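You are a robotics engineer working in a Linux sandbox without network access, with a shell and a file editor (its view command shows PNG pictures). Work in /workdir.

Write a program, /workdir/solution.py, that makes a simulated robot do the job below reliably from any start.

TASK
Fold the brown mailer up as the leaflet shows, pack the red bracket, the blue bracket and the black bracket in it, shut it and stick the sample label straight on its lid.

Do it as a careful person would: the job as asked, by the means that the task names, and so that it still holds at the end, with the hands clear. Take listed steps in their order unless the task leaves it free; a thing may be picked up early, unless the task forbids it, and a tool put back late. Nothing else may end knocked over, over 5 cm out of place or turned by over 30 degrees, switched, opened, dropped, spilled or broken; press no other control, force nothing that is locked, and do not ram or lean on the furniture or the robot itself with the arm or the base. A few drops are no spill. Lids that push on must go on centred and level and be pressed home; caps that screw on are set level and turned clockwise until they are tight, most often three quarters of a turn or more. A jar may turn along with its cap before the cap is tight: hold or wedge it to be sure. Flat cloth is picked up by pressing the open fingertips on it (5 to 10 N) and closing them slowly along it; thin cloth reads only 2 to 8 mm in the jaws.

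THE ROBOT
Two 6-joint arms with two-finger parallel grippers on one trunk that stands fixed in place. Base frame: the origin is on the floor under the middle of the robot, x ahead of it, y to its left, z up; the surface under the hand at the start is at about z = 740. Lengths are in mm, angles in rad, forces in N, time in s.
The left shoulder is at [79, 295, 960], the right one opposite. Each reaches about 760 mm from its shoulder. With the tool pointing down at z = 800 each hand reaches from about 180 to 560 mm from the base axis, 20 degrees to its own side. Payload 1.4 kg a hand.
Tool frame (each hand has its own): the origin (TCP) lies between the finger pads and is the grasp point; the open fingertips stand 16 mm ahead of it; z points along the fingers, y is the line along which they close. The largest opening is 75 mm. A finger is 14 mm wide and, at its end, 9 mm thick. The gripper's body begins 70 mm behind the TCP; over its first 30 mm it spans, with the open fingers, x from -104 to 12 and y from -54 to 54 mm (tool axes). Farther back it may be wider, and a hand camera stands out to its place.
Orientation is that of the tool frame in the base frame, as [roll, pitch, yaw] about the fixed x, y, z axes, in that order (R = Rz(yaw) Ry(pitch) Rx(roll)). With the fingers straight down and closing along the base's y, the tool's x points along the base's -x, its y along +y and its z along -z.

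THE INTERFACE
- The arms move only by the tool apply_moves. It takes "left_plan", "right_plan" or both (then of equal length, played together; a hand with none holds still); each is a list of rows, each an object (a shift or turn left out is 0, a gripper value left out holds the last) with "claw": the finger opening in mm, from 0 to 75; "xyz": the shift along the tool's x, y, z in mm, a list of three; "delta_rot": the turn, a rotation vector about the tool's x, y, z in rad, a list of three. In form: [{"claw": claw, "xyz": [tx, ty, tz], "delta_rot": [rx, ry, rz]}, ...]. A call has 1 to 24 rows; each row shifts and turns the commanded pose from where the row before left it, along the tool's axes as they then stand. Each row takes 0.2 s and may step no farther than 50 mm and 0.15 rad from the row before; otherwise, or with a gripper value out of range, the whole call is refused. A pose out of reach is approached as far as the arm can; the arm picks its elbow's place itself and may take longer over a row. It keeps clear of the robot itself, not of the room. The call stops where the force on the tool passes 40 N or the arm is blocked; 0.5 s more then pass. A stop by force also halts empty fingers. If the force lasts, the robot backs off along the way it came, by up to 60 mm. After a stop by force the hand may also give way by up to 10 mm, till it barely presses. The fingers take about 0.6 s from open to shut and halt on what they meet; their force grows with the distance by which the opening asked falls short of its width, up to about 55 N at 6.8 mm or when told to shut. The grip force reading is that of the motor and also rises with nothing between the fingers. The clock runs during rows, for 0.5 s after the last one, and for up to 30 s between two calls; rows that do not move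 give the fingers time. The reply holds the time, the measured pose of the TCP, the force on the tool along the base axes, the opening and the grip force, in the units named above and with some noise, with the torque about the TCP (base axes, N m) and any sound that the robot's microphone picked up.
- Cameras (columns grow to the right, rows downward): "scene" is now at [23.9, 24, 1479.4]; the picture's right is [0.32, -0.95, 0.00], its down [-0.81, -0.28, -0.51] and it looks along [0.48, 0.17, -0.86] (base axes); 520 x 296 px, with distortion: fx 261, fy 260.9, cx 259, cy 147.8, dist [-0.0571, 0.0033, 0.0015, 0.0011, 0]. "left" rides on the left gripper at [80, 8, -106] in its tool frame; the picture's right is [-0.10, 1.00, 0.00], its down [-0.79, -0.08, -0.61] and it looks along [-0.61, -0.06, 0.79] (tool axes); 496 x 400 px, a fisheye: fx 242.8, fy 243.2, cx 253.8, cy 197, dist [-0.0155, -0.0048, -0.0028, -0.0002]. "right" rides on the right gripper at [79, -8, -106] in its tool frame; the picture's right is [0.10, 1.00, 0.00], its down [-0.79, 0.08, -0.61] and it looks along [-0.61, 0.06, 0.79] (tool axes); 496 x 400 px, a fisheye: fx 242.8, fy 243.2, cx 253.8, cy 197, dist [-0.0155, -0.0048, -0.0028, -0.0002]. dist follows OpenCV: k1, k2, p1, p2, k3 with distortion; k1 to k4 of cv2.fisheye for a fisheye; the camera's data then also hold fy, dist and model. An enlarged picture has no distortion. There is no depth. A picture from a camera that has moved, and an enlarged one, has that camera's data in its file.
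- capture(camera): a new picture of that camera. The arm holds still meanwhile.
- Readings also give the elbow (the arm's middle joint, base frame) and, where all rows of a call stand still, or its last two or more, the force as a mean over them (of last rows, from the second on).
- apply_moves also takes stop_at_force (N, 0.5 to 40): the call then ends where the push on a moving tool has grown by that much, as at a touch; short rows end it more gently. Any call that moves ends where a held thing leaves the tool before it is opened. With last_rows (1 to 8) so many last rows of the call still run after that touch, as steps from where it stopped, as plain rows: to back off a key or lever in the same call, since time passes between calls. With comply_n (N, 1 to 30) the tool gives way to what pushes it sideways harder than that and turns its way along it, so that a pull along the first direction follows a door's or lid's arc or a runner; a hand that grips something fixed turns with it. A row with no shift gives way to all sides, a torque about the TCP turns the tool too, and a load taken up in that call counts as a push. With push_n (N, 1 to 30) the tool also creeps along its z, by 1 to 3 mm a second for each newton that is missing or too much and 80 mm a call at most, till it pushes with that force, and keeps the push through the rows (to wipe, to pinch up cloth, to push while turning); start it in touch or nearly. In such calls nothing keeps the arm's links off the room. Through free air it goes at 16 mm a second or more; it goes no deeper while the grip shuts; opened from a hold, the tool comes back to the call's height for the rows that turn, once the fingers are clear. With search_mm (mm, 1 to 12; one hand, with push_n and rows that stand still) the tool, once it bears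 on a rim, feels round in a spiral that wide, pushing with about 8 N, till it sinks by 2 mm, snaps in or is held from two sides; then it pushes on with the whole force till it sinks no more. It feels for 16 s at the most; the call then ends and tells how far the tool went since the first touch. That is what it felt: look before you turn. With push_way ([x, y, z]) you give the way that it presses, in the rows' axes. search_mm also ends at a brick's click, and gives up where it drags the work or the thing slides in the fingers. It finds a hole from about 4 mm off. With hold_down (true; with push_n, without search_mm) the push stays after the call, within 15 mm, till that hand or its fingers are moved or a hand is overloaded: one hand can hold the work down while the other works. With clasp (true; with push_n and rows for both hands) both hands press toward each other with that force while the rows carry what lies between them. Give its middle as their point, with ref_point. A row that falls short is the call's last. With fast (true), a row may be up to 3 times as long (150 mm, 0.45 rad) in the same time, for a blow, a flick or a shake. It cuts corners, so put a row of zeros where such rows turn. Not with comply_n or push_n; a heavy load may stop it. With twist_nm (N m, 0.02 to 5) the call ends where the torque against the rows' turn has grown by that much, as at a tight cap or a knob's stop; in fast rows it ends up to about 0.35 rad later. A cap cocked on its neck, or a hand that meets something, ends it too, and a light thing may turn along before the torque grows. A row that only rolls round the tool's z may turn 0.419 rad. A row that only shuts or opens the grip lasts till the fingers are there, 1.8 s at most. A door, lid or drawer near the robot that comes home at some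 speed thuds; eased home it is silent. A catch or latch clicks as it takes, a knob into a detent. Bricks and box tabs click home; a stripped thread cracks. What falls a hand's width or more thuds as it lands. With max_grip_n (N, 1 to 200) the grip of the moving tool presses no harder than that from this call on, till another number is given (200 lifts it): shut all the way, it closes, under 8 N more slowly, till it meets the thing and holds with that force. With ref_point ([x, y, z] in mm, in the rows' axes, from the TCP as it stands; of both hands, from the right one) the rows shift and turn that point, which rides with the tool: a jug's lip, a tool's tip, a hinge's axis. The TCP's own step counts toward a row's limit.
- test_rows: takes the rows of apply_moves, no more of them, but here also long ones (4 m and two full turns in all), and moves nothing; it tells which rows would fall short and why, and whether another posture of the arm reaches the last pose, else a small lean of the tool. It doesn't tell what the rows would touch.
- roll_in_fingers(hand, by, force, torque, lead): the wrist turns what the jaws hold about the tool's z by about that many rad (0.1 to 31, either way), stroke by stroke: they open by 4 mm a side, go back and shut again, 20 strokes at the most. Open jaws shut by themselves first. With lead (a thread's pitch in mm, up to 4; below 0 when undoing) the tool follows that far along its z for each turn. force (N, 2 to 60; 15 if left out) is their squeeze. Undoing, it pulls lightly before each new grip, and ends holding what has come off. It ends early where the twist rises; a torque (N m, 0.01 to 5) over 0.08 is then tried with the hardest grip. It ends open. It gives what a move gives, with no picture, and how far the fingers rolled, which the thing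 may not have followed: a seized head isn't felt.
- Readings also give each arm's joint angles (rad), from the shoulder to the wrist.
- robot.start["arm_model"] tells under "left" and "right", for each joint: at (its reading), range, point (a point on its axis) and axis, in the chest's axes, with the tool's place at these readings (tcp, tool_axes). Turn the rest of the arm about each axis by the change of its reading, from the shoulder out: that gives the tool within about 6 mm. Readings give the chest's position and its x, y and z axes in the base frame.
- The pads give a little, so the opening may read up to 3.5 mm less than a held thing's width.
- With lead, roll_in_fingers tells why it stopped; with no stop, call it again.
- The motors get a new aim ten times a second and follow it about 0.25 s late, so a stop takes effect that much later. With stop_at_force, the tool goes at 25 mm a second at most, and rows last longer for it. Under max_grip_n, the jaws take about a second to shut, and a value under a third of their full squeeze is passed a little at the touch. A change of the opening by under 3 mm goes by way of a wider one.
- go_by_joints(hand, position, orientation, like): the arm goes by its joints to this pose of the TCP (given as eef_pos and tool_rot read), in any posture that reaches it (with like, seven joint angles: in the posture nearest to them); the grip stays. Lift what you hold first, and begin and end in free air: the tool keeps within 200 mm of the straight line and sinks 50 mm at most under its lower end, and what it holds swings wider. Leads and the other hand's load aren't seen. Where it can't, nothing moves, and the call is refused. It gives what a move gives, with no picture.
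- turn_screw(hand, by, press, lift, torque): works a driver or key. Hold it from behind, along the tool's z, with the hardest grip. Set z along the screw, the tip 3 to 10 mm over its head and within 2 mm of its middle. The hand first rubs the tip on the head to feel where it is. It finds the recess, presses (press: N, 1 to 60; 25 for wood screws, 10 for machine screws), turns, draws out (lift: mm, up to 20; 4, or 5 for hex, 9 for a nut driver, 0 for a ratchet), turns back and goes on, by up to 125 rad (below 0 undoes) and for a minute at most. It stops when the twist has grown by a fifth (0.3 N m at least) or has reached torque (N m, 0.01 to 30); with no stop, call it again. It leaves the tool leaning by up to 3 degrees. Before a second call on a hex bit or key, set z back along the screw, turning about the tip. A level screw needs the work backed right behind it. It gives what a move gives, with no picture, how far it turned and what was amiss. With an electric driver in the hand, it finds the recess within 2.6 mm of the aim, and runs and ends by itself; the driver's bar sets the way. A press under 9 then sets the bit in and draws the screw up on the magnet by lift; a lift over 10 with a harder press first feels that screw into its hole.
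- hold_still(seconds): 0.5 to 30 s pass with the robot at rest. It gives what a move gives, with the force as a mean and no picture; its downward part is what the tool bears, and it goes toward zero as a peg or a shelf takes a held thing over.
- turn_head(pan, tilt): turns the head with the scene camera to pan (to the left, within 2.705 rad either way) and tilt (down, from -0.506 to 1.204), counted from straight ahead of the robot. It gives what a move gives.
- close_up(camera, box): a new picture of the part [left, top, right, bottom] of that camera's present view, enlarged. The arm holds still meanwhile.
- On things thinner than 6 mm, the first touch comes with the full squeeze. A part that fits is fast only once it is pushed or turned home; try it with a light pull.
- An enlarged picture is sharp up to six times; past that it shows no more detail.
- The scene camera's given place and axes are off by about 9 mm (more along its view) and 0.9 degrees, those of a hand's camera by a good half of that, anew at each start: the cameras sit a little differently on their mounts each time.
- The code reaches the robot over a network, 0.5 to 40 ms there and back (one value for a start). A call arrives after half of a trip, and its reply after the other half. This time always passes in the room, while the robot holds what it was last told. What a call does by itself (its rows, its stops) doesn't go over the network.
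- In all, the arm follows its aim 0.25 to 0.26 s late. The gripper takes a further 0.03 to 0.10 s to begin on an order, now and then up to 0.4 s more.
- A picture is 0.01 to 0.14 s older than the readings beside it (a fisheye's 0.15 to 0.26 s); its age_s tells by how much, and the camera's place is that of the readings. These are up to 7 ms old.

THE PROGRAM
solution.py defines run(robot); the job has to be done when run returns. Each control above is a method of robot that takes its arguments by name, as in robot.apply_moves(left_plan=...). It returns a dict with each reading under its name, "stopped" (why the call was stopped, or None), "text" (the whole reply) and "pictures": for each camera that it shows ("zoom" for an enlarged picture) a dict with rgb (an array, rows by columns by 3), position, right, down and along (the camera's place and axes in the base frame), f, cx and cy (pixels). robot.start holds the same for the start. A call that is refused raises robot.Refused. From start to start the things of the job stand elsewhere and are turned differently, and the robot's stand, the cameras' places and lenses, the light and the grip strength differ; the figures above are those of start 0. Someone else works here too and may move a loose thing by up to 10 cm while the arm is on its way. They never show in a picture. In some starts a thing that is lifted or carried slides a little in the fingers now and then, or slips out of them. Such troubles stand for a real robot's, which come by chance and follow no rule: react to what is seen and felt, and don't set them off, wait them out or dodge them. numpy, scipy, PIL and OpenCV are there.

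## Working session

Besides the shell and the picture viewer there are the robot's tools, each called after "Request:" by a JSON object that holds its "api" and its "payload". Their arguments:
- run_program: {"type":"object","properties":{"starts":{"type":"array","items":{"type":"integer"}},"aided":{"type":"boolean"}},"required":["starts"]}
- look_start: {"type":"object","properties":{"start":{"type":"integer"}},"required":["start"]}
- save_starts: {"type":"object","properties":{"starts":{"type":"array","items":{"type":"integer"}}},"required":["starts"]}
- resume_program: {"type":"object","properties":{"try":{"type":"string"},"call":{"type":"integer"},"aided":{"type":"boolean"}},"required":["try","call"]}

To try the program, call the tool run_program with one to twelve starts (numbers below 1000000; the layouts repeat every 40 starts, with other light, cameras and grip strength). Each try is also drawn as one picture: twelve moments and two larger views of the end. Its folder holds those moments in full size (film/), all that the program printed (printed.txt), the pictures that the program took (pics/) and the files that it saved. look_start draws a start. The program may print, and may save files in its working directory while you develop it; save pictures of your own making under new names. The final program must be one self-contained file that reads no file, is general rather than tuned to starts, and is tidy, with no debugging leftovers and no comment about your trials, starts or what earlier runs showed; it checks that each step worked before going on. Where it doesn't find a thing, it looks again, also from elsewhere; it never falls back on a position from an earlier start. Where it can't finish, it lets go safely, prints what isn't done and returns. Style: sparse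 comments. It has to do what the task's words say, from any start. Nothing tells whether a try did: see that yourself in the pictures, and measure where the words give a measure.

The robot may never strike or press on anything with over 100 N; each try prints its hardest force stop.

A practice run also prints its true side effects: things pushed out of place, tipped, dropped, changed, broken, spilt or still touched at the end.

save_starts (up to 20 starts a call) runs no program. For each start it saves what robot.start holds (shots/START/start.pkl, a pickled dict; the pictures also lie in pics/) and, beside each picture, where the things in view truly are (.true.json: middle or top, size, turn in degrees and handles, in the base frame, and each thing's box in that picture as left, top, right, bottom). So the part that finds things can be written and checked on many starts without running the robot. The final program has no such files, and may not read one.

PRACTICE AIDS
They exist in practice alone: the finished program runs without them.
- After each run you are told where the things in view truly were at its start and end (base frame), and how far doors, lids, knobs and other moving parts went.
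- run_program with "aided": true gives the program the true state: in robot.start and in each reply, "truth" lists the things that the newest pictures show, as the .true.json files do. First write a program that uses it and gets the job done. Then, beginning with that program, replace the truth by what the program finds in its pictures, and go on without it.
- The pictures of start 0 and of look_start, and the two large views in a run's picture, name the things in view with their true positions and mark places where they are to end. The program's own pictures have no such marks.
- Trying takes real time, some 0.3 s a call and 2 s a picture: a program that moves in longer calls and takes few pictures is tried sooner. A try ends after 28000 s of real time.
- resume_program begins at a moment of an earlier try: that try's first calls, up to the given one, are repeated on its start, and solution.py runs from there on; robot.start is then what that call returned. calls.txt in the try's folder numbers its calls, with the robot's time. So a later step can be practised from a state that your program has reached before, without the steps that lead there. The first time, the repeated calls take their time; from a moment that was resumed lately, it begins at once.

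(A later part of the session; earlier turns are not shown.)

```bash
cd /workdir && sed -n 305,440p src/n_job.py
```

```text
        """Slides the mailer to where the work has room, unless it has enough here. Tells which hand is to lead."""
        place = self.box.pose
        if self.rate(self.bench, [work], place[None], -12)[0] < enough:
            place = self.find_place([work], wishes)
        for _ in range(6):
            if distances(place, self.box.pose) < 9:
                break
            self.haul(place)
        places = np.array([place, self.box.pose])
        return max(work, key=lambda lead: np.maximum(rate_places(self.rig, self.bench, places, *work[lead], -12), -15).sum())

    def hauling(self, place):
        """Grips on a wall; the farther they can take the mailer on its way, the better."""
        box, path, choices = self.box, slide(self.bench, self.box, place)[0], []
        if box.angles["front"] < 14:
            raise Failed("the front wall lies too low for a grip")
        grip = clamping if box.angles["lid"] > 12 else carrying if box.angles["front"] > 72 else scooping
        for hand in HANDS:
            ways = grip(box, hand)
            ways.paths = (path @ inv(box.pose))[:, None] @ ways.steps[-1][0]
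            free = [leeway(self.rig[hand], self.bench, np.r_[poses, backed(poses, 45)], 26).reshape(2, -1).min(0)
                    for poses in ways.paths]
            ways.places, ways.progress = path, np.cumprod(np.array(free) > 2, 0).sum(0)
            ways.cost = ways.cost + 60 * (1 - ways.progress / len(path)) + 8 * (ways.progress < len(path))
            choices.append(ways)
        return choices

    def haul(self, place):
        rig, ways = self.rig, self.approach(lambda: self.hauling(place))
        hand, legs, count = ways.hand, ways.legs, max(ways.progress[ways.way], 1)
        scooped = len(legs) > 2
        if scooped:
            self.enter(hand, legs[1])
            rig.go(hand, legs[2:4], 4)
            rig.go(hand, legs[4], 4, rest=2)
            rig.grip(hand, 0, 0)
            rig.go(hand, legs[5:], 4, 0.08)
            if rig[hand].width < 1:
                raise Failed("the fingers missed the front wall")
        else:
            self.take(hand, legs[1], "wall", ways.grip)
        rig.go(hand, list(ways.paths[:count, ways.way]), 12, 0.08)
        shift = ways.places[count - 1] @ inv(self.box.pose)
        self.box = self.box.moved(ways.places[count - 1])
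        if scooped:
            rig.wait(4)
            poses = shift @ np.array([leg[0] for leg in legs[6:4:-1]])
            free = leeway(rig[hand], self.bench, np.r_[poses, backed(poses, 45)], 30).reshape(2, -1).min(0)
            rig.go(hand, [rig[hand].aim, *poses[np.cumprod(free > 2) > 0]], 5, 0.08, 0)
            self.expect({"front": max(52, self.box.angles["front"])})
        self.drop(hand, legs[0][1], 45)
        self.park(hand)
        self.observe()

    # ------------------------------------------------------------ the front and back walls

    def pry_front(self):
        rig, ways = self.rig, self.approach(lambda: [prying(self.box, hand) for hand in HANDS])
        hand, k, rest = ways.hand, ways.way, self.box.angles["front"]
        arm, press, span = rig[hand], -20 * Z, 12 + WALL * np.cos(rad(rest))
        claw = min(75, span + 8)
        first = ways.pose(-2, claw)[k]
        self.enter(hand, (shifted(first, Z * (10 + WALL * np.sin(rad(rest)))), claw))
        rig.go(hand, [first, (first, claw, press)], 4)
        claw = span - 5
        rig.grip(hand, claw)
        arm.contact = ways.heel[k]
        for angle in range(6, int(ways.roll[k]) + 1, 4):
            if arm.squeeze < 7.5:
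                claw -= 3.3
                if claw < 42:
                    break
                rig.grip(hand, claw)
            rig.go(hand, (ways.pose(angle, arm.width + 4)[k], claw, press))
        rig.wait(6)
        rig.go(hand, (arm.aim, claw, press / 2), rest=0)
        rig.go(hand, (ways.pose(angle, 75)[k], 75, press / 2), 3)
        arm.contact = TIP
        rig.go(hand, [arm.aim, shifted(arm.aim, Z * 20), shifted(ways.pose(angle / 2, 75)[k], Z * 60)], 12, 0.1, 0)
        self.expect({"front": max(rest, 0.55 * angle + rest / 2)})

    def lift_front(self):
        if self.box.angles["front"] > 17 and self.choose([scooping(self.box, hand) for hand in HANDS]).room > 2:
            self.haul(self.find_place([front_work(self.box)], [back_work(self.box)]))
        else:
            self.pry_front()

    def set_front(self):
        rig, hand = self.rig, self.make_room(front_work(self.box))
        pinned = self.pin(lambda: wall_pin(self.box, other(hand)), self.postures(sweeping(self.box, hand)))
        legs = self.approach(lambda: [sweeping(self.box, hand)]).legs
        self.enter(hand, legs[1])
        rig.go(hand, legs[2:-1] + [(legs[-1][0], 0, legs[-2][2])])
        rig.press(hand, legs[-1])
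        rig.wait(8)
        rig.go(hand, [leg[0] for leg in legs[:2:-1] + legs[1::-1]], 8, 0.1, 0)
        self.expect({"front": 85})
        self.unpin(other(hand), pinned)

    def take_ear(self, hand):
        """Grips a back ear; while it lies flat, the other hand tilts the blank for that. Gives the legs to come."""
        holder, box = other(hand), self.box
        if box.angles["back"] < 30:
            legs = self.approach(lambda: [heeling(self.box, hand)], self.postures(levering(box, hand))[:2]).legs
            self.take(holder, legs[1], "front wall")
            self.rig.go(holder, legs[2], 10, 0.06)
            with self.as_if(heeled(self.box, hand)) as box:
                legs = self.approach(lambda: [levering(box, hand)], look=lambda _: None).legs
                self.take(hand, legs[1], "back ear")
                self.drop(holder, 30, 55)
                self.park(holder)
        else:
            legs = self.approach(lambda: [levering(self.box, hand)]).legs
            self.take(hand, legs[1], "back ear")
        return legs[2:-1]

    def set_back(self):
        rig, hand = self.rig, self.make_room(back_work(self.box))
        helper, legs = other(hand), self.take_ear(hand)
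        raising, holding, relaxing = legs[:-7], legs[-7:-3], legs[-3:]
        self.expect({"back": 85, hand + " back ear": -5})
        rig.go(hand, raising, 8, 0.06)
        try:
            with self.as_if(pitched(self.box, *RAISE[-1][:2])) as box:
                mate = np.r_[posture(rig[hand]), postures(rig[hand], holding)]
                legs = self.approach(lambda: [crushing(box, helper)], mate, lambda _: None).legs
                self.enter(helper, legs[1])
                rig.move(6, 0.06, **{hand: holding[:3], helper: legs[2:4] + [(legs[4][0], 0, legs[3][2])]})
                rig.press(helper, legs[4])
                rig.wait(8)
                rig.move(6, 0.06, **{hand: holding[3], helper: legs[5]})
                rig.go(helper, legs[6], 12, rest=0)
                self.park(helper)
        finally:
            if not rig[helper].push.any():
                rig.go(hand, relaxing, 8, 0.06)
```

```bash
cd /workdir && cat src/g_ways.py
```

```text
# ---------------------------------------------------------------- attitudes and contacts

def attitude(camera, toward=0, tilt=0):
    """Fingers down with the camera standing out to one bearing, then pointed toward another (degrees)."""
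    return tipped(Z, toward) @ tipped(-Y, tilt) @ tipped(Z, np.subtract(camera, toward) - 180) @ DOWN


def options(*values):
    """Every combination of the values, as one array for each of them."""
    return vec(*product(*values)).T


def attitudes(cameras, towards, tilts):
    return attitude(*vec(*[(c, a, t) for c in cameras for t in tilts for a in (towards if t else [0])]).T)


ATTITUDES = attitudes(range(0, 360, 18), range(0, 360, 20), (0, 12, 23, 33, 43))
STEEPNESS = (1 + ATTITUDES[:, 2, 2]) * 4
LEVEL = np.concatenate([attitudes((a, a + 180), [a], (8, 18, 26, 34, 42)) for a in range(0, 360, 15)])


def xyz(x, y, z):
    return np.stack(np.broadcast_arrays(x, y, z), -1).astype(float)


def tip_at(r, point, tip=TIP):
    """Poses with these attitudes that have a point of the tool at a point."""
    return stack(r, point - (r @ tip[..., None])[..., 0])


def tip_corners(r, claw):
    return vec(*[(x, s * (claw / 2 + y), 16) for x in (-6, 8) for y in (0, 9) for s in (-1, 1)]) @ r.swapaxes(-1, -2)


def touching(r, claw, point, push):
    """Poses with the fingertips centred on a point as they come up to it along push."""
    tips = tip_corners(r, claw)
    middle = tips.mean(-2)
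    return stack(r, point - middle - push * ((tips - middle[..., None, :]) @ push).max(-1)[..., None])


def standing(r, claw, point, push=0 * Z):
    """As touching, but with the fingertips' lowest corner at the point's height."""
    poses = touching(r, claw, point, push)
    poses[..., 2, 3] = point[..., 2] - tip_corners(r, claw)[..., 2].min(-1)
    return poses


def on_edge(r, point, y):
    """Poses with the lower end of a fingertip's edge, at the tool's y, on a point."""
    return tip_at(r, point, xyz(np.where(r[..., 2, 0] > 0.05, -6, np.where(r[..., 2, 0] < -0.05, 8, 1)), y, 16))


def gripping(panel, point, slant=0, flip=1):
    """Poses with the tips closed on a point of a panel's frame, slanted in its plane toward its y."""
    r = tipped(Z, slant) @ np.c_[-Y, Z, -X] @ tipped(Z, 90 - 90 * np.asarray(flip))
    return panel @ tip_at(r, point)


def toward(r, direction):
    """+1 where the tool's y has a part along a direction, else -1."""
    return np.sign(r[..., 1] @ direction)


# ---------------------------------------------------------------- ways to raise the front and back walls

WALL = LID_Y - WALL_Y
SPRING = 0.58  # the share of a fold that a crease keeps


def prying(box, hand):
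    """One finger stands on the base while the other presses on the front wall's edge and rolls up with it."""
    rolls = (14,) if box.angles["front"] < 4 else (18, 22, 26, 30, 34)
    x, slant, camera, roll = options((-66, -44, 44, 66), (-28, -14, 0, 14, 28), (0, 180), rolls)
    ways = Ways(hand, np.abs(slant) / 7 + np.abs(x) / 40 - roll / 3)
    upright = tipped(Y, slant) @ attitude(camera)

    def pose(angle, claw):
        return box.pose @ on_edge(tipped(-X, angle) @ upright, xyz(x, 21 - WALL_Y, CARD),
                                  toward(upright, Y) * (claw / 2 + 9))

    ways.pose, ways.roll, ways.heel = pose, roll, xyz(1, toward(upright, Y) * 42, 16)
    ways.add(shifted(pose(0, 75), Z * 40), 75)
    for angle, claw in ((0, 75), (roll / 2, 64), (roll, 56)):
        ways.add(pose(angle, claw), claw)
    return ways


def scooping(box, hand):
    """One finger slips under the raised front wall; the jaws shut and swing it upright."""
    tilts = [t for t in (44, 36, 28, 20, 12, 4) if 55 <= t + box.angles["front"] <= 98] or [44]
    x, slant, camera, tilt = options((-68, -52, -36, 36, 52, 68), (-40, -27, -14, 0, 14, 27, 40), (0, 180), tilts)
    ways = Ways(hand, np.abs(slant) / 7 + np.abs(x) / 40 + (max(tilts) - tilt) / 6)
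    upright = tipped(Y, slant) @ attitude(camera)
    r, angle = tipped(X, tilt) @ upright, rad(box.angles["front"])
    low = np.maximum(9 * np.sin(rad(tilt)), WALL * np.sin(angle) - 22)
    y = -WALL_Y - WALL * np.cos(angle) + (WALL * np.sin(angle) - low) * np.tan(rad(tilt))
    for out, back, claw in ((11, 60, 30), (11, 14, 30), (10, 0, 30), (-1, 0, 30), (-1, 0, 8)):
        ways.add(box.pose @ backed(on_edge(r, xyz(x, y - out, low), -toward(upright, Y) * claw / 2), back), claw)
    for lean in (tilt, tilt / 2, 0 * tilt):
        point = xyz(x, -WALL_Y, MID) + (WALL - 16) * xyz(0, -np.sin(rad(lean)), np.cos(rad(lean)))
        ways.add(box.pose @ tip_at(tipped(X, lean) @ upright, point), 0)
    return ways


def pinning(box, hand, spots, claw, folds, inward):
    """The open fingertips press the mailer to the bench, with the hand as far to its own side as may be."""
    s = SIDES[hand]
    poses = np.concatenate([standing(LEVEL, claw, vec(s * x, y, CARD)) for x, y in spots])
    tips = np.abs(spread(poses, xyz(1, (-claw / 2 - 5, claw / 2 + 5), 16))).max(1)
    poses = poses[(tips[:, 0] < max(x for x, _ in spots) + 30) & (tips[:, 1] < 46 + 25 * (box.angles["back"] < 20))]
    aside = (s * spread(poses, hand_points(claw))[..., 0]).min(1)
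    poses, aside = poses[aside > -40], aside[aside > -40]
    ways = Ways(hand, (s * poses[:, 0, 3] * inward - np.minimum(aside, 90) * 0.5) / 3)
    cloud = np.concatenate([box.bent(angles).raised() for angles in [{}] + folds])
    ways.add(box.pose @ backed(poses, 40), claw, cloud)
    ways.add(box.pose @ poses, claw, cloud, push=-14 * Z)
    return ways


def sweeping(box, hand):
    """The closed fingers push the front wall over toward the base."""
    ways, start = Weave(hand, STEEPNESS), box.angles["front"]
    rest, r = box.raised(chain("front")), box.pose[:3, :3] @ ATTITUDES
    for k, angle in enumerate([start] * 3 + [a for a in (70, 90, 110, 125, 137) if a > start + 10] + [147]):
        bent = box.bent({"front": angle})
        push, own = bent.frame("front")[:3, 2], bent.cloud(chain("front"))
        point = at(bent.frame("front"), (43, SIDES[hand] * 22, -MID))
        poses, near = touching(r, 0, point - push * 12 * (k < 2), push), np.linalg.norm(own - point, axis=1) < 35
        ways.add(backed(poses, 50 * (k == 0)), 0, np.r_[rest, own[~near] + push * 4], own[near],
                 17 * unit(push - Z) if angle == 147 else push * np.clip(0.5 * k - 1, 0, 2))
    return ways


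def carrying(box, hand, name="front"):
    """A grip on a standing wall from above."""
    y, slant, flip = options((-58, -28, 28, 58), (-40, -22, 0, 22, 40), (1, -1))
    ways = Ways(hand, np.abs(slant) / 10 + np.abs(y) / 20)
    poses, rest = gripping(box.frame(name), xyz(38, y, 0), slant, flip), box.cloud(but=[name])
    ways.add(backed(poses, 45), 26, rest)
    ways.add(poses, 26, rest)
    return ways


def heeled(box, side, angle=15):
    """The blank tilted about its far rear rim, so that the back ear on one side stands off the bench."""
    s = SIDES[side]
    return box.moved(box.pose @ hinge(vec(-s * END_X, 50.8, 0), unit([0.4 * s, 0.92, 0]), -s * rad(angle)))


def heeling(box, side):
    ways = carrying(box, other(side))
    poses = ways.steps[1][0]
    tilted = heeled(box, side)
    poses = tilted.pose @ inv(box.pose) @ poses
    ways.add(poses, 0)
    ways.add(backed(poses, 55), 30)
    ways.cost = ways.cost + SIDES[side] * (inv(box.pose) @ ways.steps[1][0])[:, 0, 3] / 15
    return ways


# The back wall's fold, the base's pitch, the held ear's fold, and the push downward.
RAISE = ((0, 25, 0, 0), (30, 25, 0, 0), (60, 22, 0, 0), (90, 17, 0, 0), (110, 15, 0, 0), (124, 12, 0, 0))
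CRUSH = ((135, 6, -10, 1), (142, 2, -22, 2), (149, 0, -32, 3), (130, 8, -20, 0))
RELAX = ((115, 14, -18, 0), (100, 14, -14, 0), (86, 10, -10, 0))


def pitched(box, back, pitch):
    return box.bent({"back": back}).moved(box.pose @ hinge(vec(0, -WALL_Y, 0), X, rad(pitch)))


def levering(box, side):
    """The flat back ear is the handle by which the back wall is folded against the bench."""
    s, ear = SIDES[side], side + " back ear"
    slant, = options((22, 25, 28, 32))
    ways = Ways(side, np.abs(slant - 28) / 3)

    def grip(state, angle):
        return gripping(state.bent({ear: angle}).frame(ear), vec(29, 16 * s, 0), slant * s, s)

    first = grip(heeled(box, side), 12) if box.angles["back"] < 30 else grip(box, box.angles[ear])
    ways.add(backed(first, 60), 60)
    ways.add(first, 60)
    for back, pitch, angle, force in tuple(row for row in RAISE if row[0] > box.angles["back"] - 5) + CRUSH + RELAX:
        ways.add(grip(pitched(box, back, pitch), angle), 0, push=-Z * force)
    ways.add(backed(ways.steps[-1][0], 50), 24)
    return ways


def crushing(box, hand):
    """The closed fingers bear down on the back wall while the other hand holds it folded over."""
    r = box.pose[:3, :3] @ attitudes(range(0, 360, 24), range(0, 360, 45), (0, 14, 28))
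    ways = Ways(hand, (1 + r[:, 2, 2]) * 12)
    for (back, pitch, *_), force, off in zip(RAISE[-1:] * 2 + CRUSH + CRUSH[-1:], (0, 0, 3, 8, 14, 0, 0), (50, 4, 0, 0, 0, 4, 50)):
        bent = pitched(box, back, pitch)
        push, wall = bent.frame("back")[:3, 2], bent.cloud(["back"])
        point = at(bent.frame("back"), (41, -SIDES[hand] * 30, -MID)) + off * unit(Z - push)
        ways.add(touching(r, 0, point, push), 0, bent.raised(["back"]), wall, force * unit(push - Z))
    return ways


# ---------------------------------------------------------------- ways to close a side

def tucking(box, side, name, last=143):
    """The closed fingers sweep an ear in, low above the base."""
    ways, start = Weave(side, STEEPNESS), box.angles[name]
    rest, r = box.raised([name]), box.pose[:3, :3] @ ATTITUDES
    for k, angle in enumerate([start] * 3 + [a for a in (30, 60, 90, 115, 132) if a > start + 10] + [last]):
        bent = box.bent({name: angle})
        push, own = unit(bent.frame(name)[:3, 2] * (1, 1, 0)), bent.cloud([name])
        point = at(bent.frame(name), (np.interp(angle, (0, 60), (43, 39)), 0, -MID))
        point[2] = TABLE + np.interp(angle, (100, 135), (12, 6))
        poses = standing(r, 0, point - push * 8 * (k < 2), push)
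        ways.add(backed(poses, 50 * (k == 0)), 0, np.r_[rest, own[own[:, 2] > point[2] + 30] + push * 4], own,
                 push * min(0.3 * k, 1.2) * (k > 1))
    return ways


EARS = {side: [side + " front ear", side + " back ear"] for side in SIDES}


def flap(side):
    return chain(side + " outer")


def curling(box, side):
    """The closed fingertips walk the side flap's end up and in, which breaks its upper creases."""
    s = SIDES[side]
    lean, = options((15, 24, 33))
    ways, r = Ways(side, lean / 6), tipped(X, lean) @ attitude(-90)
    inward, rest = -s * box.pose[:3, 0], box.raised(flap(side))
    for x, z, force, down in ((225, 22, 0, 0), (224, 0, 0, 5), (213, 0, 6.5, 3), (211, 16, 6.5, 0), (205, 31, 5.5, 0),
                              (194, 44, 4, 0), (178, 52, 3, 0), (160, 54, 1.5, 0), (142, 48, 1.5, 0),
                              (175, 52, 0, 0), (210, 50, 0, 0), (215, 90, 0, 0)):
        ways.add(box.pose @ tip_at(r, vec(s * x, -10, z), vec(8, -9 * toward(r[0], s * X), 16)), 0,
                 rest if x > 170 else NOTHING, push=inward * force - Z * down)
    return ways


def lifting(box, side):
    """A grip on the inner wall lifts the outer one, which breaks its crease."""
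    s = SIDES[side]
    slant, = options((20, 30, 40))
    ways, inward = Ways(side, np.abs(slant - 28) / 4), -s * box.pose[:3, 0]

    def grip(outer, slope):
        bent = box.bent({side + " outer": outer, side + " top": slope - outer - 3, side + " inner": 3})
        return gripping(bent.frame(side + " inner"), vec(30, -5 * s, 0), -slant * s, s)

    start, slope = box.angles[side + " outer"], np.clip(sum(box.angles[name] for name in flap(side)), 50, 80)
    ways.add(backed(grip(start, slope), 50), 45)
    ways.add(grip(start, slope), 45)
    for outer, slope in ((max(20, start), 64), (max(40, start), 68), (60, 74), (72, 80)):
        ways.add(grip(outer, slope), 0, push=3 * (Z * np.cos(rad(outer)) + inward * np.sin(rad(outer))))
    ways.add(grip(40, 66), 0)
    ways.add(backed(grip(40, 66), 45), 40)
    return ways


def squaring(box, side, name):
    """A grip on a tucked ear pulls its wall upright."""
    s, way = SIDES[side], 1 if "front" in name else -1
    forward, y = options((22, 30, 38, 45), (16, 22))
    ways, r = Ways(side, np.abs(forward - 30) / 8 - y / 6), tipped(X, forward) @ attitude(-90)
    poses = box.pose @ tip_at(r, xyz(s * 91, -way * y, 30))
    rest = np.r_[box.raised(EARS[side]), box.bent({"front": 90, "back": 90}).raised(EARS[side])]
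    pulled = shifted(poses, way * 5 * box.pose[:3, 1] - 3 * Z)
    ways.add(backed(poses, 50), 30, rest)
    ways.add(poses, 30, rest)
    ways.add(pulled, 0, push=way * 1.5 * box.pose[:3, 1] - 2 * Z)
    ways.add(backed(pulled, 50), 24)
    return ways


# The trailing finger's place (x, z), the opening, the leans outward and forward, the pushes inward and down.
ROLL = ((215, 86, 50, 42, 20, 0, 0), (215, 36, 50, 42, 20, 0, 0), (185, 28, 50, 42, 18, 0, 0),
        (150, 28, 50, 42, 15, 0.5, 0), (130, 33, 50, 42, 15, 0.5, 0), (112, 40, 50, 42, 15, 0.5, 0),
        (96, 44, 50, 42, 18, 0.5, 0), (96, 44, 50, 30, 22, 0.5, 0), (96, 44, 50, 18, 28, 0.5, 1),
        (96, 40, 47, 8, 30, 0.5, 2), (96, 33, 41, 3, 30, 0.5, 3), (96, 24, 31, 2, 30, 0.5, 2),
        (96, 13, 24, 0, 30, 0.5, 1))
CLICK = ((97, 9, 11, -4, 30, 0, 0), (99, 12, 24, -2, 30, 0, 0), (99, 30, 24, -3, 30, 0, 0), (99, 30, 12, -6, 30, 0, 0),
         (97, 14, 12, -6, 30, 0, 8), (99, 12, 24, -2, 30, 0, 0))
LEAVE = ((104, 22, 60, 0, 30, 0, 0), (108, 84, 60, 0, 30, 0, 0))


def clamping(box, side):
    """A light grip on a finished side wall."""
    s = SIDES[side]
    y, slant, flip = options((-24, -8, 8), (0, 12, 24, 36, 48), (1, -1))
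    ways, wall = Ways(side, np.abs(y) / 12 + slant / 24), flap(side) + EARS[side]
    poses = box.pose @ tip_at(tipped(X, slant) @ attitude(-90 * flip), xyz(s * 90, y, 20))
    ways.add(backed(poses, 60), 30, box.raised(wall))
    ways.add(poses, 30, box.raised(wall))
    ways.grip = 6.5
    return ways


def seating(box, side):
    """The closed fingertips press on the top of a rolled wall."""
    forward, lean = options((10, 20, 30, 40), (0, 12))
    ways, s = Ways(side, forward / 10 + lean / 4), SIDES[side]
    poses = box.pose @ standing(tipped(X, forward) @ tipped(Y, s * lean) @ attitude(-90), 0, vec(s * 90, -6, 61))
    for up, force in ((30, 0), (0, 0), (0, 16), (0, 0), (30, 0)):
        ways.add(shifted(poses, Z * up), 0, box.raised(flap(side) + EARS[side]), push=-Z * force)
    return ways


def rolling(box, side):
    """One finger raises the outer wall while the other rolls the inner wall over it."""
    s = SIDES[side]
    extra, = options((0, 5, 10))
    ways = Ways(side, extra / 3)
    for x, z, claw, lean, forward, force, down in ROLL + CLICK + LEAVE:
        r = tipped(X, forward + extra) @ tipped(Y, s * lean) @ attitude(-90)
        y = -np.tan(rad(30)) * max(z - 44, 0) * (x < 200)
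        ways.add(box.pose @ tip_at(r, vec(s * x, y, z), vec(8, toward(r[0], s * X) * claw / 2, 16)), claw,
                 push=-s * box.pose[:3, 0] * force - Z * down)
    return ways


# ---------------------------------------------------------------- ways to fold and shut the lid

def lid_attitudes(box, side, slant, swing, flip):
    """Fingers pointing inward along the lid's plane and closing across it."""
    s = SIDES[side]
    r = gripping(np.eye(4), 0 * X, -s * (90 - slant), flip)[:, :3, :3]
    return box.frame("lid")[:3, :3] @ r @ tipped(X, swing * flip)


def holding(box, side):
    """A pinch on the lid and its flat wing."""
    slant, flip = options((0, 15, 30, 45, 60), (1, -1))
    ways, rest = Ways(side), box.cloud(but=[side + " wing", "lid"])
    poses = tip_at(lid_attitudes(box, side, slant, 0 * slant, flip),
                   at(box.frame("lid"), (38, -SIDES[side] * (WING_X - 12), 0)))
    ways.add(backed(poses, 70), 40, box.cloud())
    ways.add(poses, 40, rest)
    return ways


def bending(box, side, name):
    """A grip on a wing or on the tuck turns it on its crease."""
    s = SIDES[side]
    if name == "tuck":
        spot, slant, flip = options(range(3), (0, 20, 35, 50, 65, 80, 90), (1, -1))
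        point, slant, angles = vec((30, 52, 0), (24, 62, 0), (34, 30, 0))[spot.astype(int)] * (1, -s, 1), -s * slant, (30, 55, 75, 95, 75, 55)
    else:
        y, slant, flip = options((-10, 0, 8), (0, 15, 30, 45, 60), (1, -1))
        point, slant, angles = xyz(24, y * s, 0), s * slant, (20, 42, 65, 42)
    ways, rest = Ways(side), box.cloud(but=[name])
    poses = [gripping(box.bent({name: a}).frame(name), point, slant, flip) for a in (box.angles[name], *angles)]
    ways.add(backed(poses[0], 50), 30, rest)
    ways.add(poses[0], 30, rest)
    for pose in poses[1:]:
        ways.add(pose, 0, rest)
    ways.add(poses[-1], 30, rest)
    ways.add(backed(poses[-1], 50), 30, rest)
    return ways


def folding(box, side):
    """One finger pushes a wing over while the other passes behind the lid; then they pinch it flat."""
    name = side + " wing"
    slant, swing, flip = options((0, 8, 15, 22, 30, 38, 45, 60), (-8, 0, 8), (1, -1))
    ways, r = Ways(side, np.abs(swing) / 5), lid_attitudes(box, side, slant, swing, flip)
    crease, rest = box.crease(name), box.cloud(but=[name, "lid"])
    y = at(inv(crease), at(box.frame("lid"), (55, 0, 0)))[1]
    lead = xyz(1, toward(r, crease[:3, 2]) * 24.5, 16)
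    ways.add(backed(tip_at(r, at(crease, (40, y, -4)), lead), 45), 40, box.cloud())
    for x, z, along, across in ((40, -4, 0, 0), (33, 18, 0, 0.5), (18, 34, -1, 1), (0, 38, -2, 0.3),
                                (-20, 38, -3, -0.5), (-42, 38, -2.5, -0.5)):
        ways.add(tip_at(r, at(crease, (x, y, z)), lead), 40, rest, push=crease[:3, :3] @ vec(along, 0, across))
    ways.add(shifted(ways.steps[-1][0], -crease[:3, 2] * 13), 0, rest)
    return ways


def tipping(box, hand, grips):
    """The hand that pinches the lid folds it forward against the bench, then lets go."""
    ways, hold = Ways(hand), inv(box.frame("lid")) @ grips
    for angle, force in ((box.angles["lid"], 0), (15, 3), (30, 3), (45, 3), (28, 0)):
        lid = box.bent({"lid": angle}).frame("lid")
        ways.add(lid @ hold, 0, push=-Z * force)
    ways.add(shifted(lid @ hold, lid[:3, 2] * 22), 62)
    ways.add(backed(ways.steps[-1][0], 70), 62)
    return ways


def backing(box, hand):
    """The closed fingers stand on the bench as a stop behind the back wall."""
    s = SIDES[hand]
    r = attitudes(range(0, 360, 15), range(0, 360, 15), (25, 35, 45, 52))
    poses = np.concatenate([standing(r, 0, vec(s * x, WALL_Y + 4, 0), -Y) for x in (15, 35, 55)])
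    aside = (s * spread(poses, hand_points(0))[..., 0]).min(1)
    poses = poses[aside > 0]
    ways = Ways(hand, np.abs(s * spread(poses, TIP[None])[:, 0, 0] - 25) / 8)
    lid = np.concatenate([box.bent({"lid": a}).cloud(["lid", "tuck"]) for a in (box.angles["lid"], 60)])
    ways.add(box.pose @ shifted(poses, (0, 20, 20)), 0, box.cloud())
    ways.add(box.pose @ poses, 0, np.r_[lid, box.cloud(but=["lid", "tuck", "back", "base"])], box.cloud(["back"]))
    return ways


def shutting(box, hand):
    """The lower finger steers the tuck in behind the front wall, then the upper one brings the lid down."""
    tilt, lean, swing, camera, x = options((42, 48), (-24, -12, 0, 12, 24), (-24, -12, 0, 12, 24), (0, 180), (-25, 25))
    ways = Ways(hand, (np.abs(lean) + np.abs(swing)) / 10 + SIDES[hand] * x / 12)
    r = box.pose[:3, :3] @ tipped(Z, swing) @ tipped(Y, lean) @ tipped(X, tilt) @ attitude(camera)
    lower, lid, tuck = -toward(r, box.pose[:3, 1]), box.angles["lid"], box.angles["tuck"]
    for a, b, force in ((lid, tuck - 16, 0), (lid, tuck, 0), (40, 66, 1), (50, 82, 2), (57, 94, 3), (66, 96, 3.3),
                        (73, 96, 3.3)):
        bent = box.bent({"lid": a, "tuck": b})
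        ways.add(tip_at(r, at(bent.frame("tuck"), xyz(36, -x, -MID)), xyz(1, lower * 21, 16)), 42,
                 bent.raised(chain("lid") + ["front"]), push=bent.frame("tuck")[:3, 2] * force)
    for claw in (32, 22, 12):
        ways.add(tip_at(r, at(box.pose, xyz(x, -57, 64)), xyz(1, lower * claw / 2, 16)), claw, push=-4 * Z)
    ways.add(shifted(ways.steps[-1][0], Z * 30), 12)
    poses = tip_at(r, at(box.pose, xyz(x, -30, 62)))
    for up, force in ((30, 0), (0, 0), (0, 8), (0, 0), (60, 0)):
        ways.add(shifted(poses, Z * up), 0, push=-Z * force)
    return ways


# ---------------------------------------------------------------- ways to move the brackets and the label

def cuboid(xs, ys, zs):
    return vec(*product(xs, ys, zs))


STANDING = np.array([cuboid((-12, 12), (-33, 33), (0, 5)), cuboid((-4, 4), (-29, 29), (0, 30)),
                     cuboid((-7, 7), (-31, -21), (31, 36)), cuboid((-7, 7), (21, 31), (31, 36))])
BRACKET = {False: STANDING, True: at(frame(rot(Y * rad(99)), (-16, 0, 12)), STANDING)}


def moving(hand, name, start, ends, cloud, claw=48, twists=(-20, 0, 20), leans=(0,)):
    """A grip on a bracket's web takes it from one pose to any of the others. Jaws set askew turn it as they shut."""
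    camera, tilt, twist, lean, end = options((90, 270), (-46, -36, -24, -12, 0, 12, 24, 36, 46), twists, leans,
                                             range(len(ends)))
    ways = Ways(hand, np.abs(tilt) / 12 + np.abs(twist) / 9 + np.abs(lean) / 5, but=[name])
    ways.ends, r = ends[end.astype(int)], attitude(camera, camera + 180, tilt)
    hold, askew = tip_at(r, Z * 14), tipped(Z, twist) @ tipped(Y, lean) @ r
    pick = tip_at(askew, xyz(-lean / 20, 0, 14))
    pick[:, 2, 3] += np.maximum(3 - pick[:, 2, 3] - tip_corners(askew, claw)[..., 2].min(1), 0)
    pick = start @ pick
    own = at(start, np.r_[cuboid((-7, 7), (-33, -20, 20, 33), (8, 22, 36)), cuboid((-12, 12), (-22, 0, 22), [6])])
    ways.add(backed(pick, 60), claw, cloud)
    ways.add(pick, claw, cloud, own)
    ways.add(shifted(pick, Z * 60), 8)
    ways.add(shifted(ways.ends @ hold, Z * 70), 8, cloud)
    ways.add(ways.ends @ hold, 26, cloud)
    ways.add(backed(ways.ends @ hold, 75), 26, cloud)
    return ways


MANNERS = ({}, {"claw": 62, "twists": (-42, 42)}, {"claw": 38, "twists": (-35, -18, 0, 18, 35), "leans": (-42, -24, 24, 42)})


def slots(box, x):
    return np.array([box.pose @ flat(x, 0, yaw, CARD + 1) for yaw in (0, np.pi)])


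def label_place(box):
    return box.pose @ flat(18, 4, 0, 59)


def labelling(box, hand, label):
    """A pinch on the label's overhang takes it off the feeder and lays it on the lid."""
    slope, slant, flip, turn = options((25, 35, 45), (-75, -55, -35, -18, 0, 18, 35, 55, 75), (1, -1), (0, 180))
    ways = Ways(hand, np.abs(slope - 25) / 8 + np.abs(slant) / 25 + turn / 90, but=["label"])
    ways.places = label_place(box) @ stack(tipped(Z, turn), 0 * X)

    def grip(slope, up):
        edge = stack(tipped(Z, -90) @ tipped(-Y, slope), xyz(np.sign(slant) * np.minimum(np.abs(slant) / 3, 18), -26, up))
        return gripping(edge, 0 * X, slant, flip)

    pick, lay = label @ grip(slope, 0), ways.places @ grip(slope + 8, 9)
    ways.add(backed(pick, 45), 30, box.cloud())
    ways.add(pick, 30, box.cloud())
    ways.add(shifted(pick, Z * 15 - label[:3, 1] * 10), 0)
    ways.add(shifted(pick, Z * 70 - label[:3, 1] * 30), 0)
    ways.add(shifted(lay, Z * 60), 0)
    ways.add(lay, 0, box.cloud(but=["lid"]))
    for back, up in ((0, 6), (14, 6), (40, 10), (60, 40)):
        ways.add(stack(np.eye(3), Z * up - ways.places[:, :3, 1] * back) @ lay, 14)
    return ways


def dabbing(hand, place, spots, cloud=NOTHING):
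    """The closed fingertips press on spots of the label."""
    ways = Ways(hand, (1 + LEVEL[:, 2, 2]) * 8)
    for spot in spots:
        poses = place @ standing(LEVEL, 0, vec(*spot, 0))
        ways.add(shifted(poses, Z * 22), 0, cloud)
        ways.add(poses, 0, cloud)
    return ways
```

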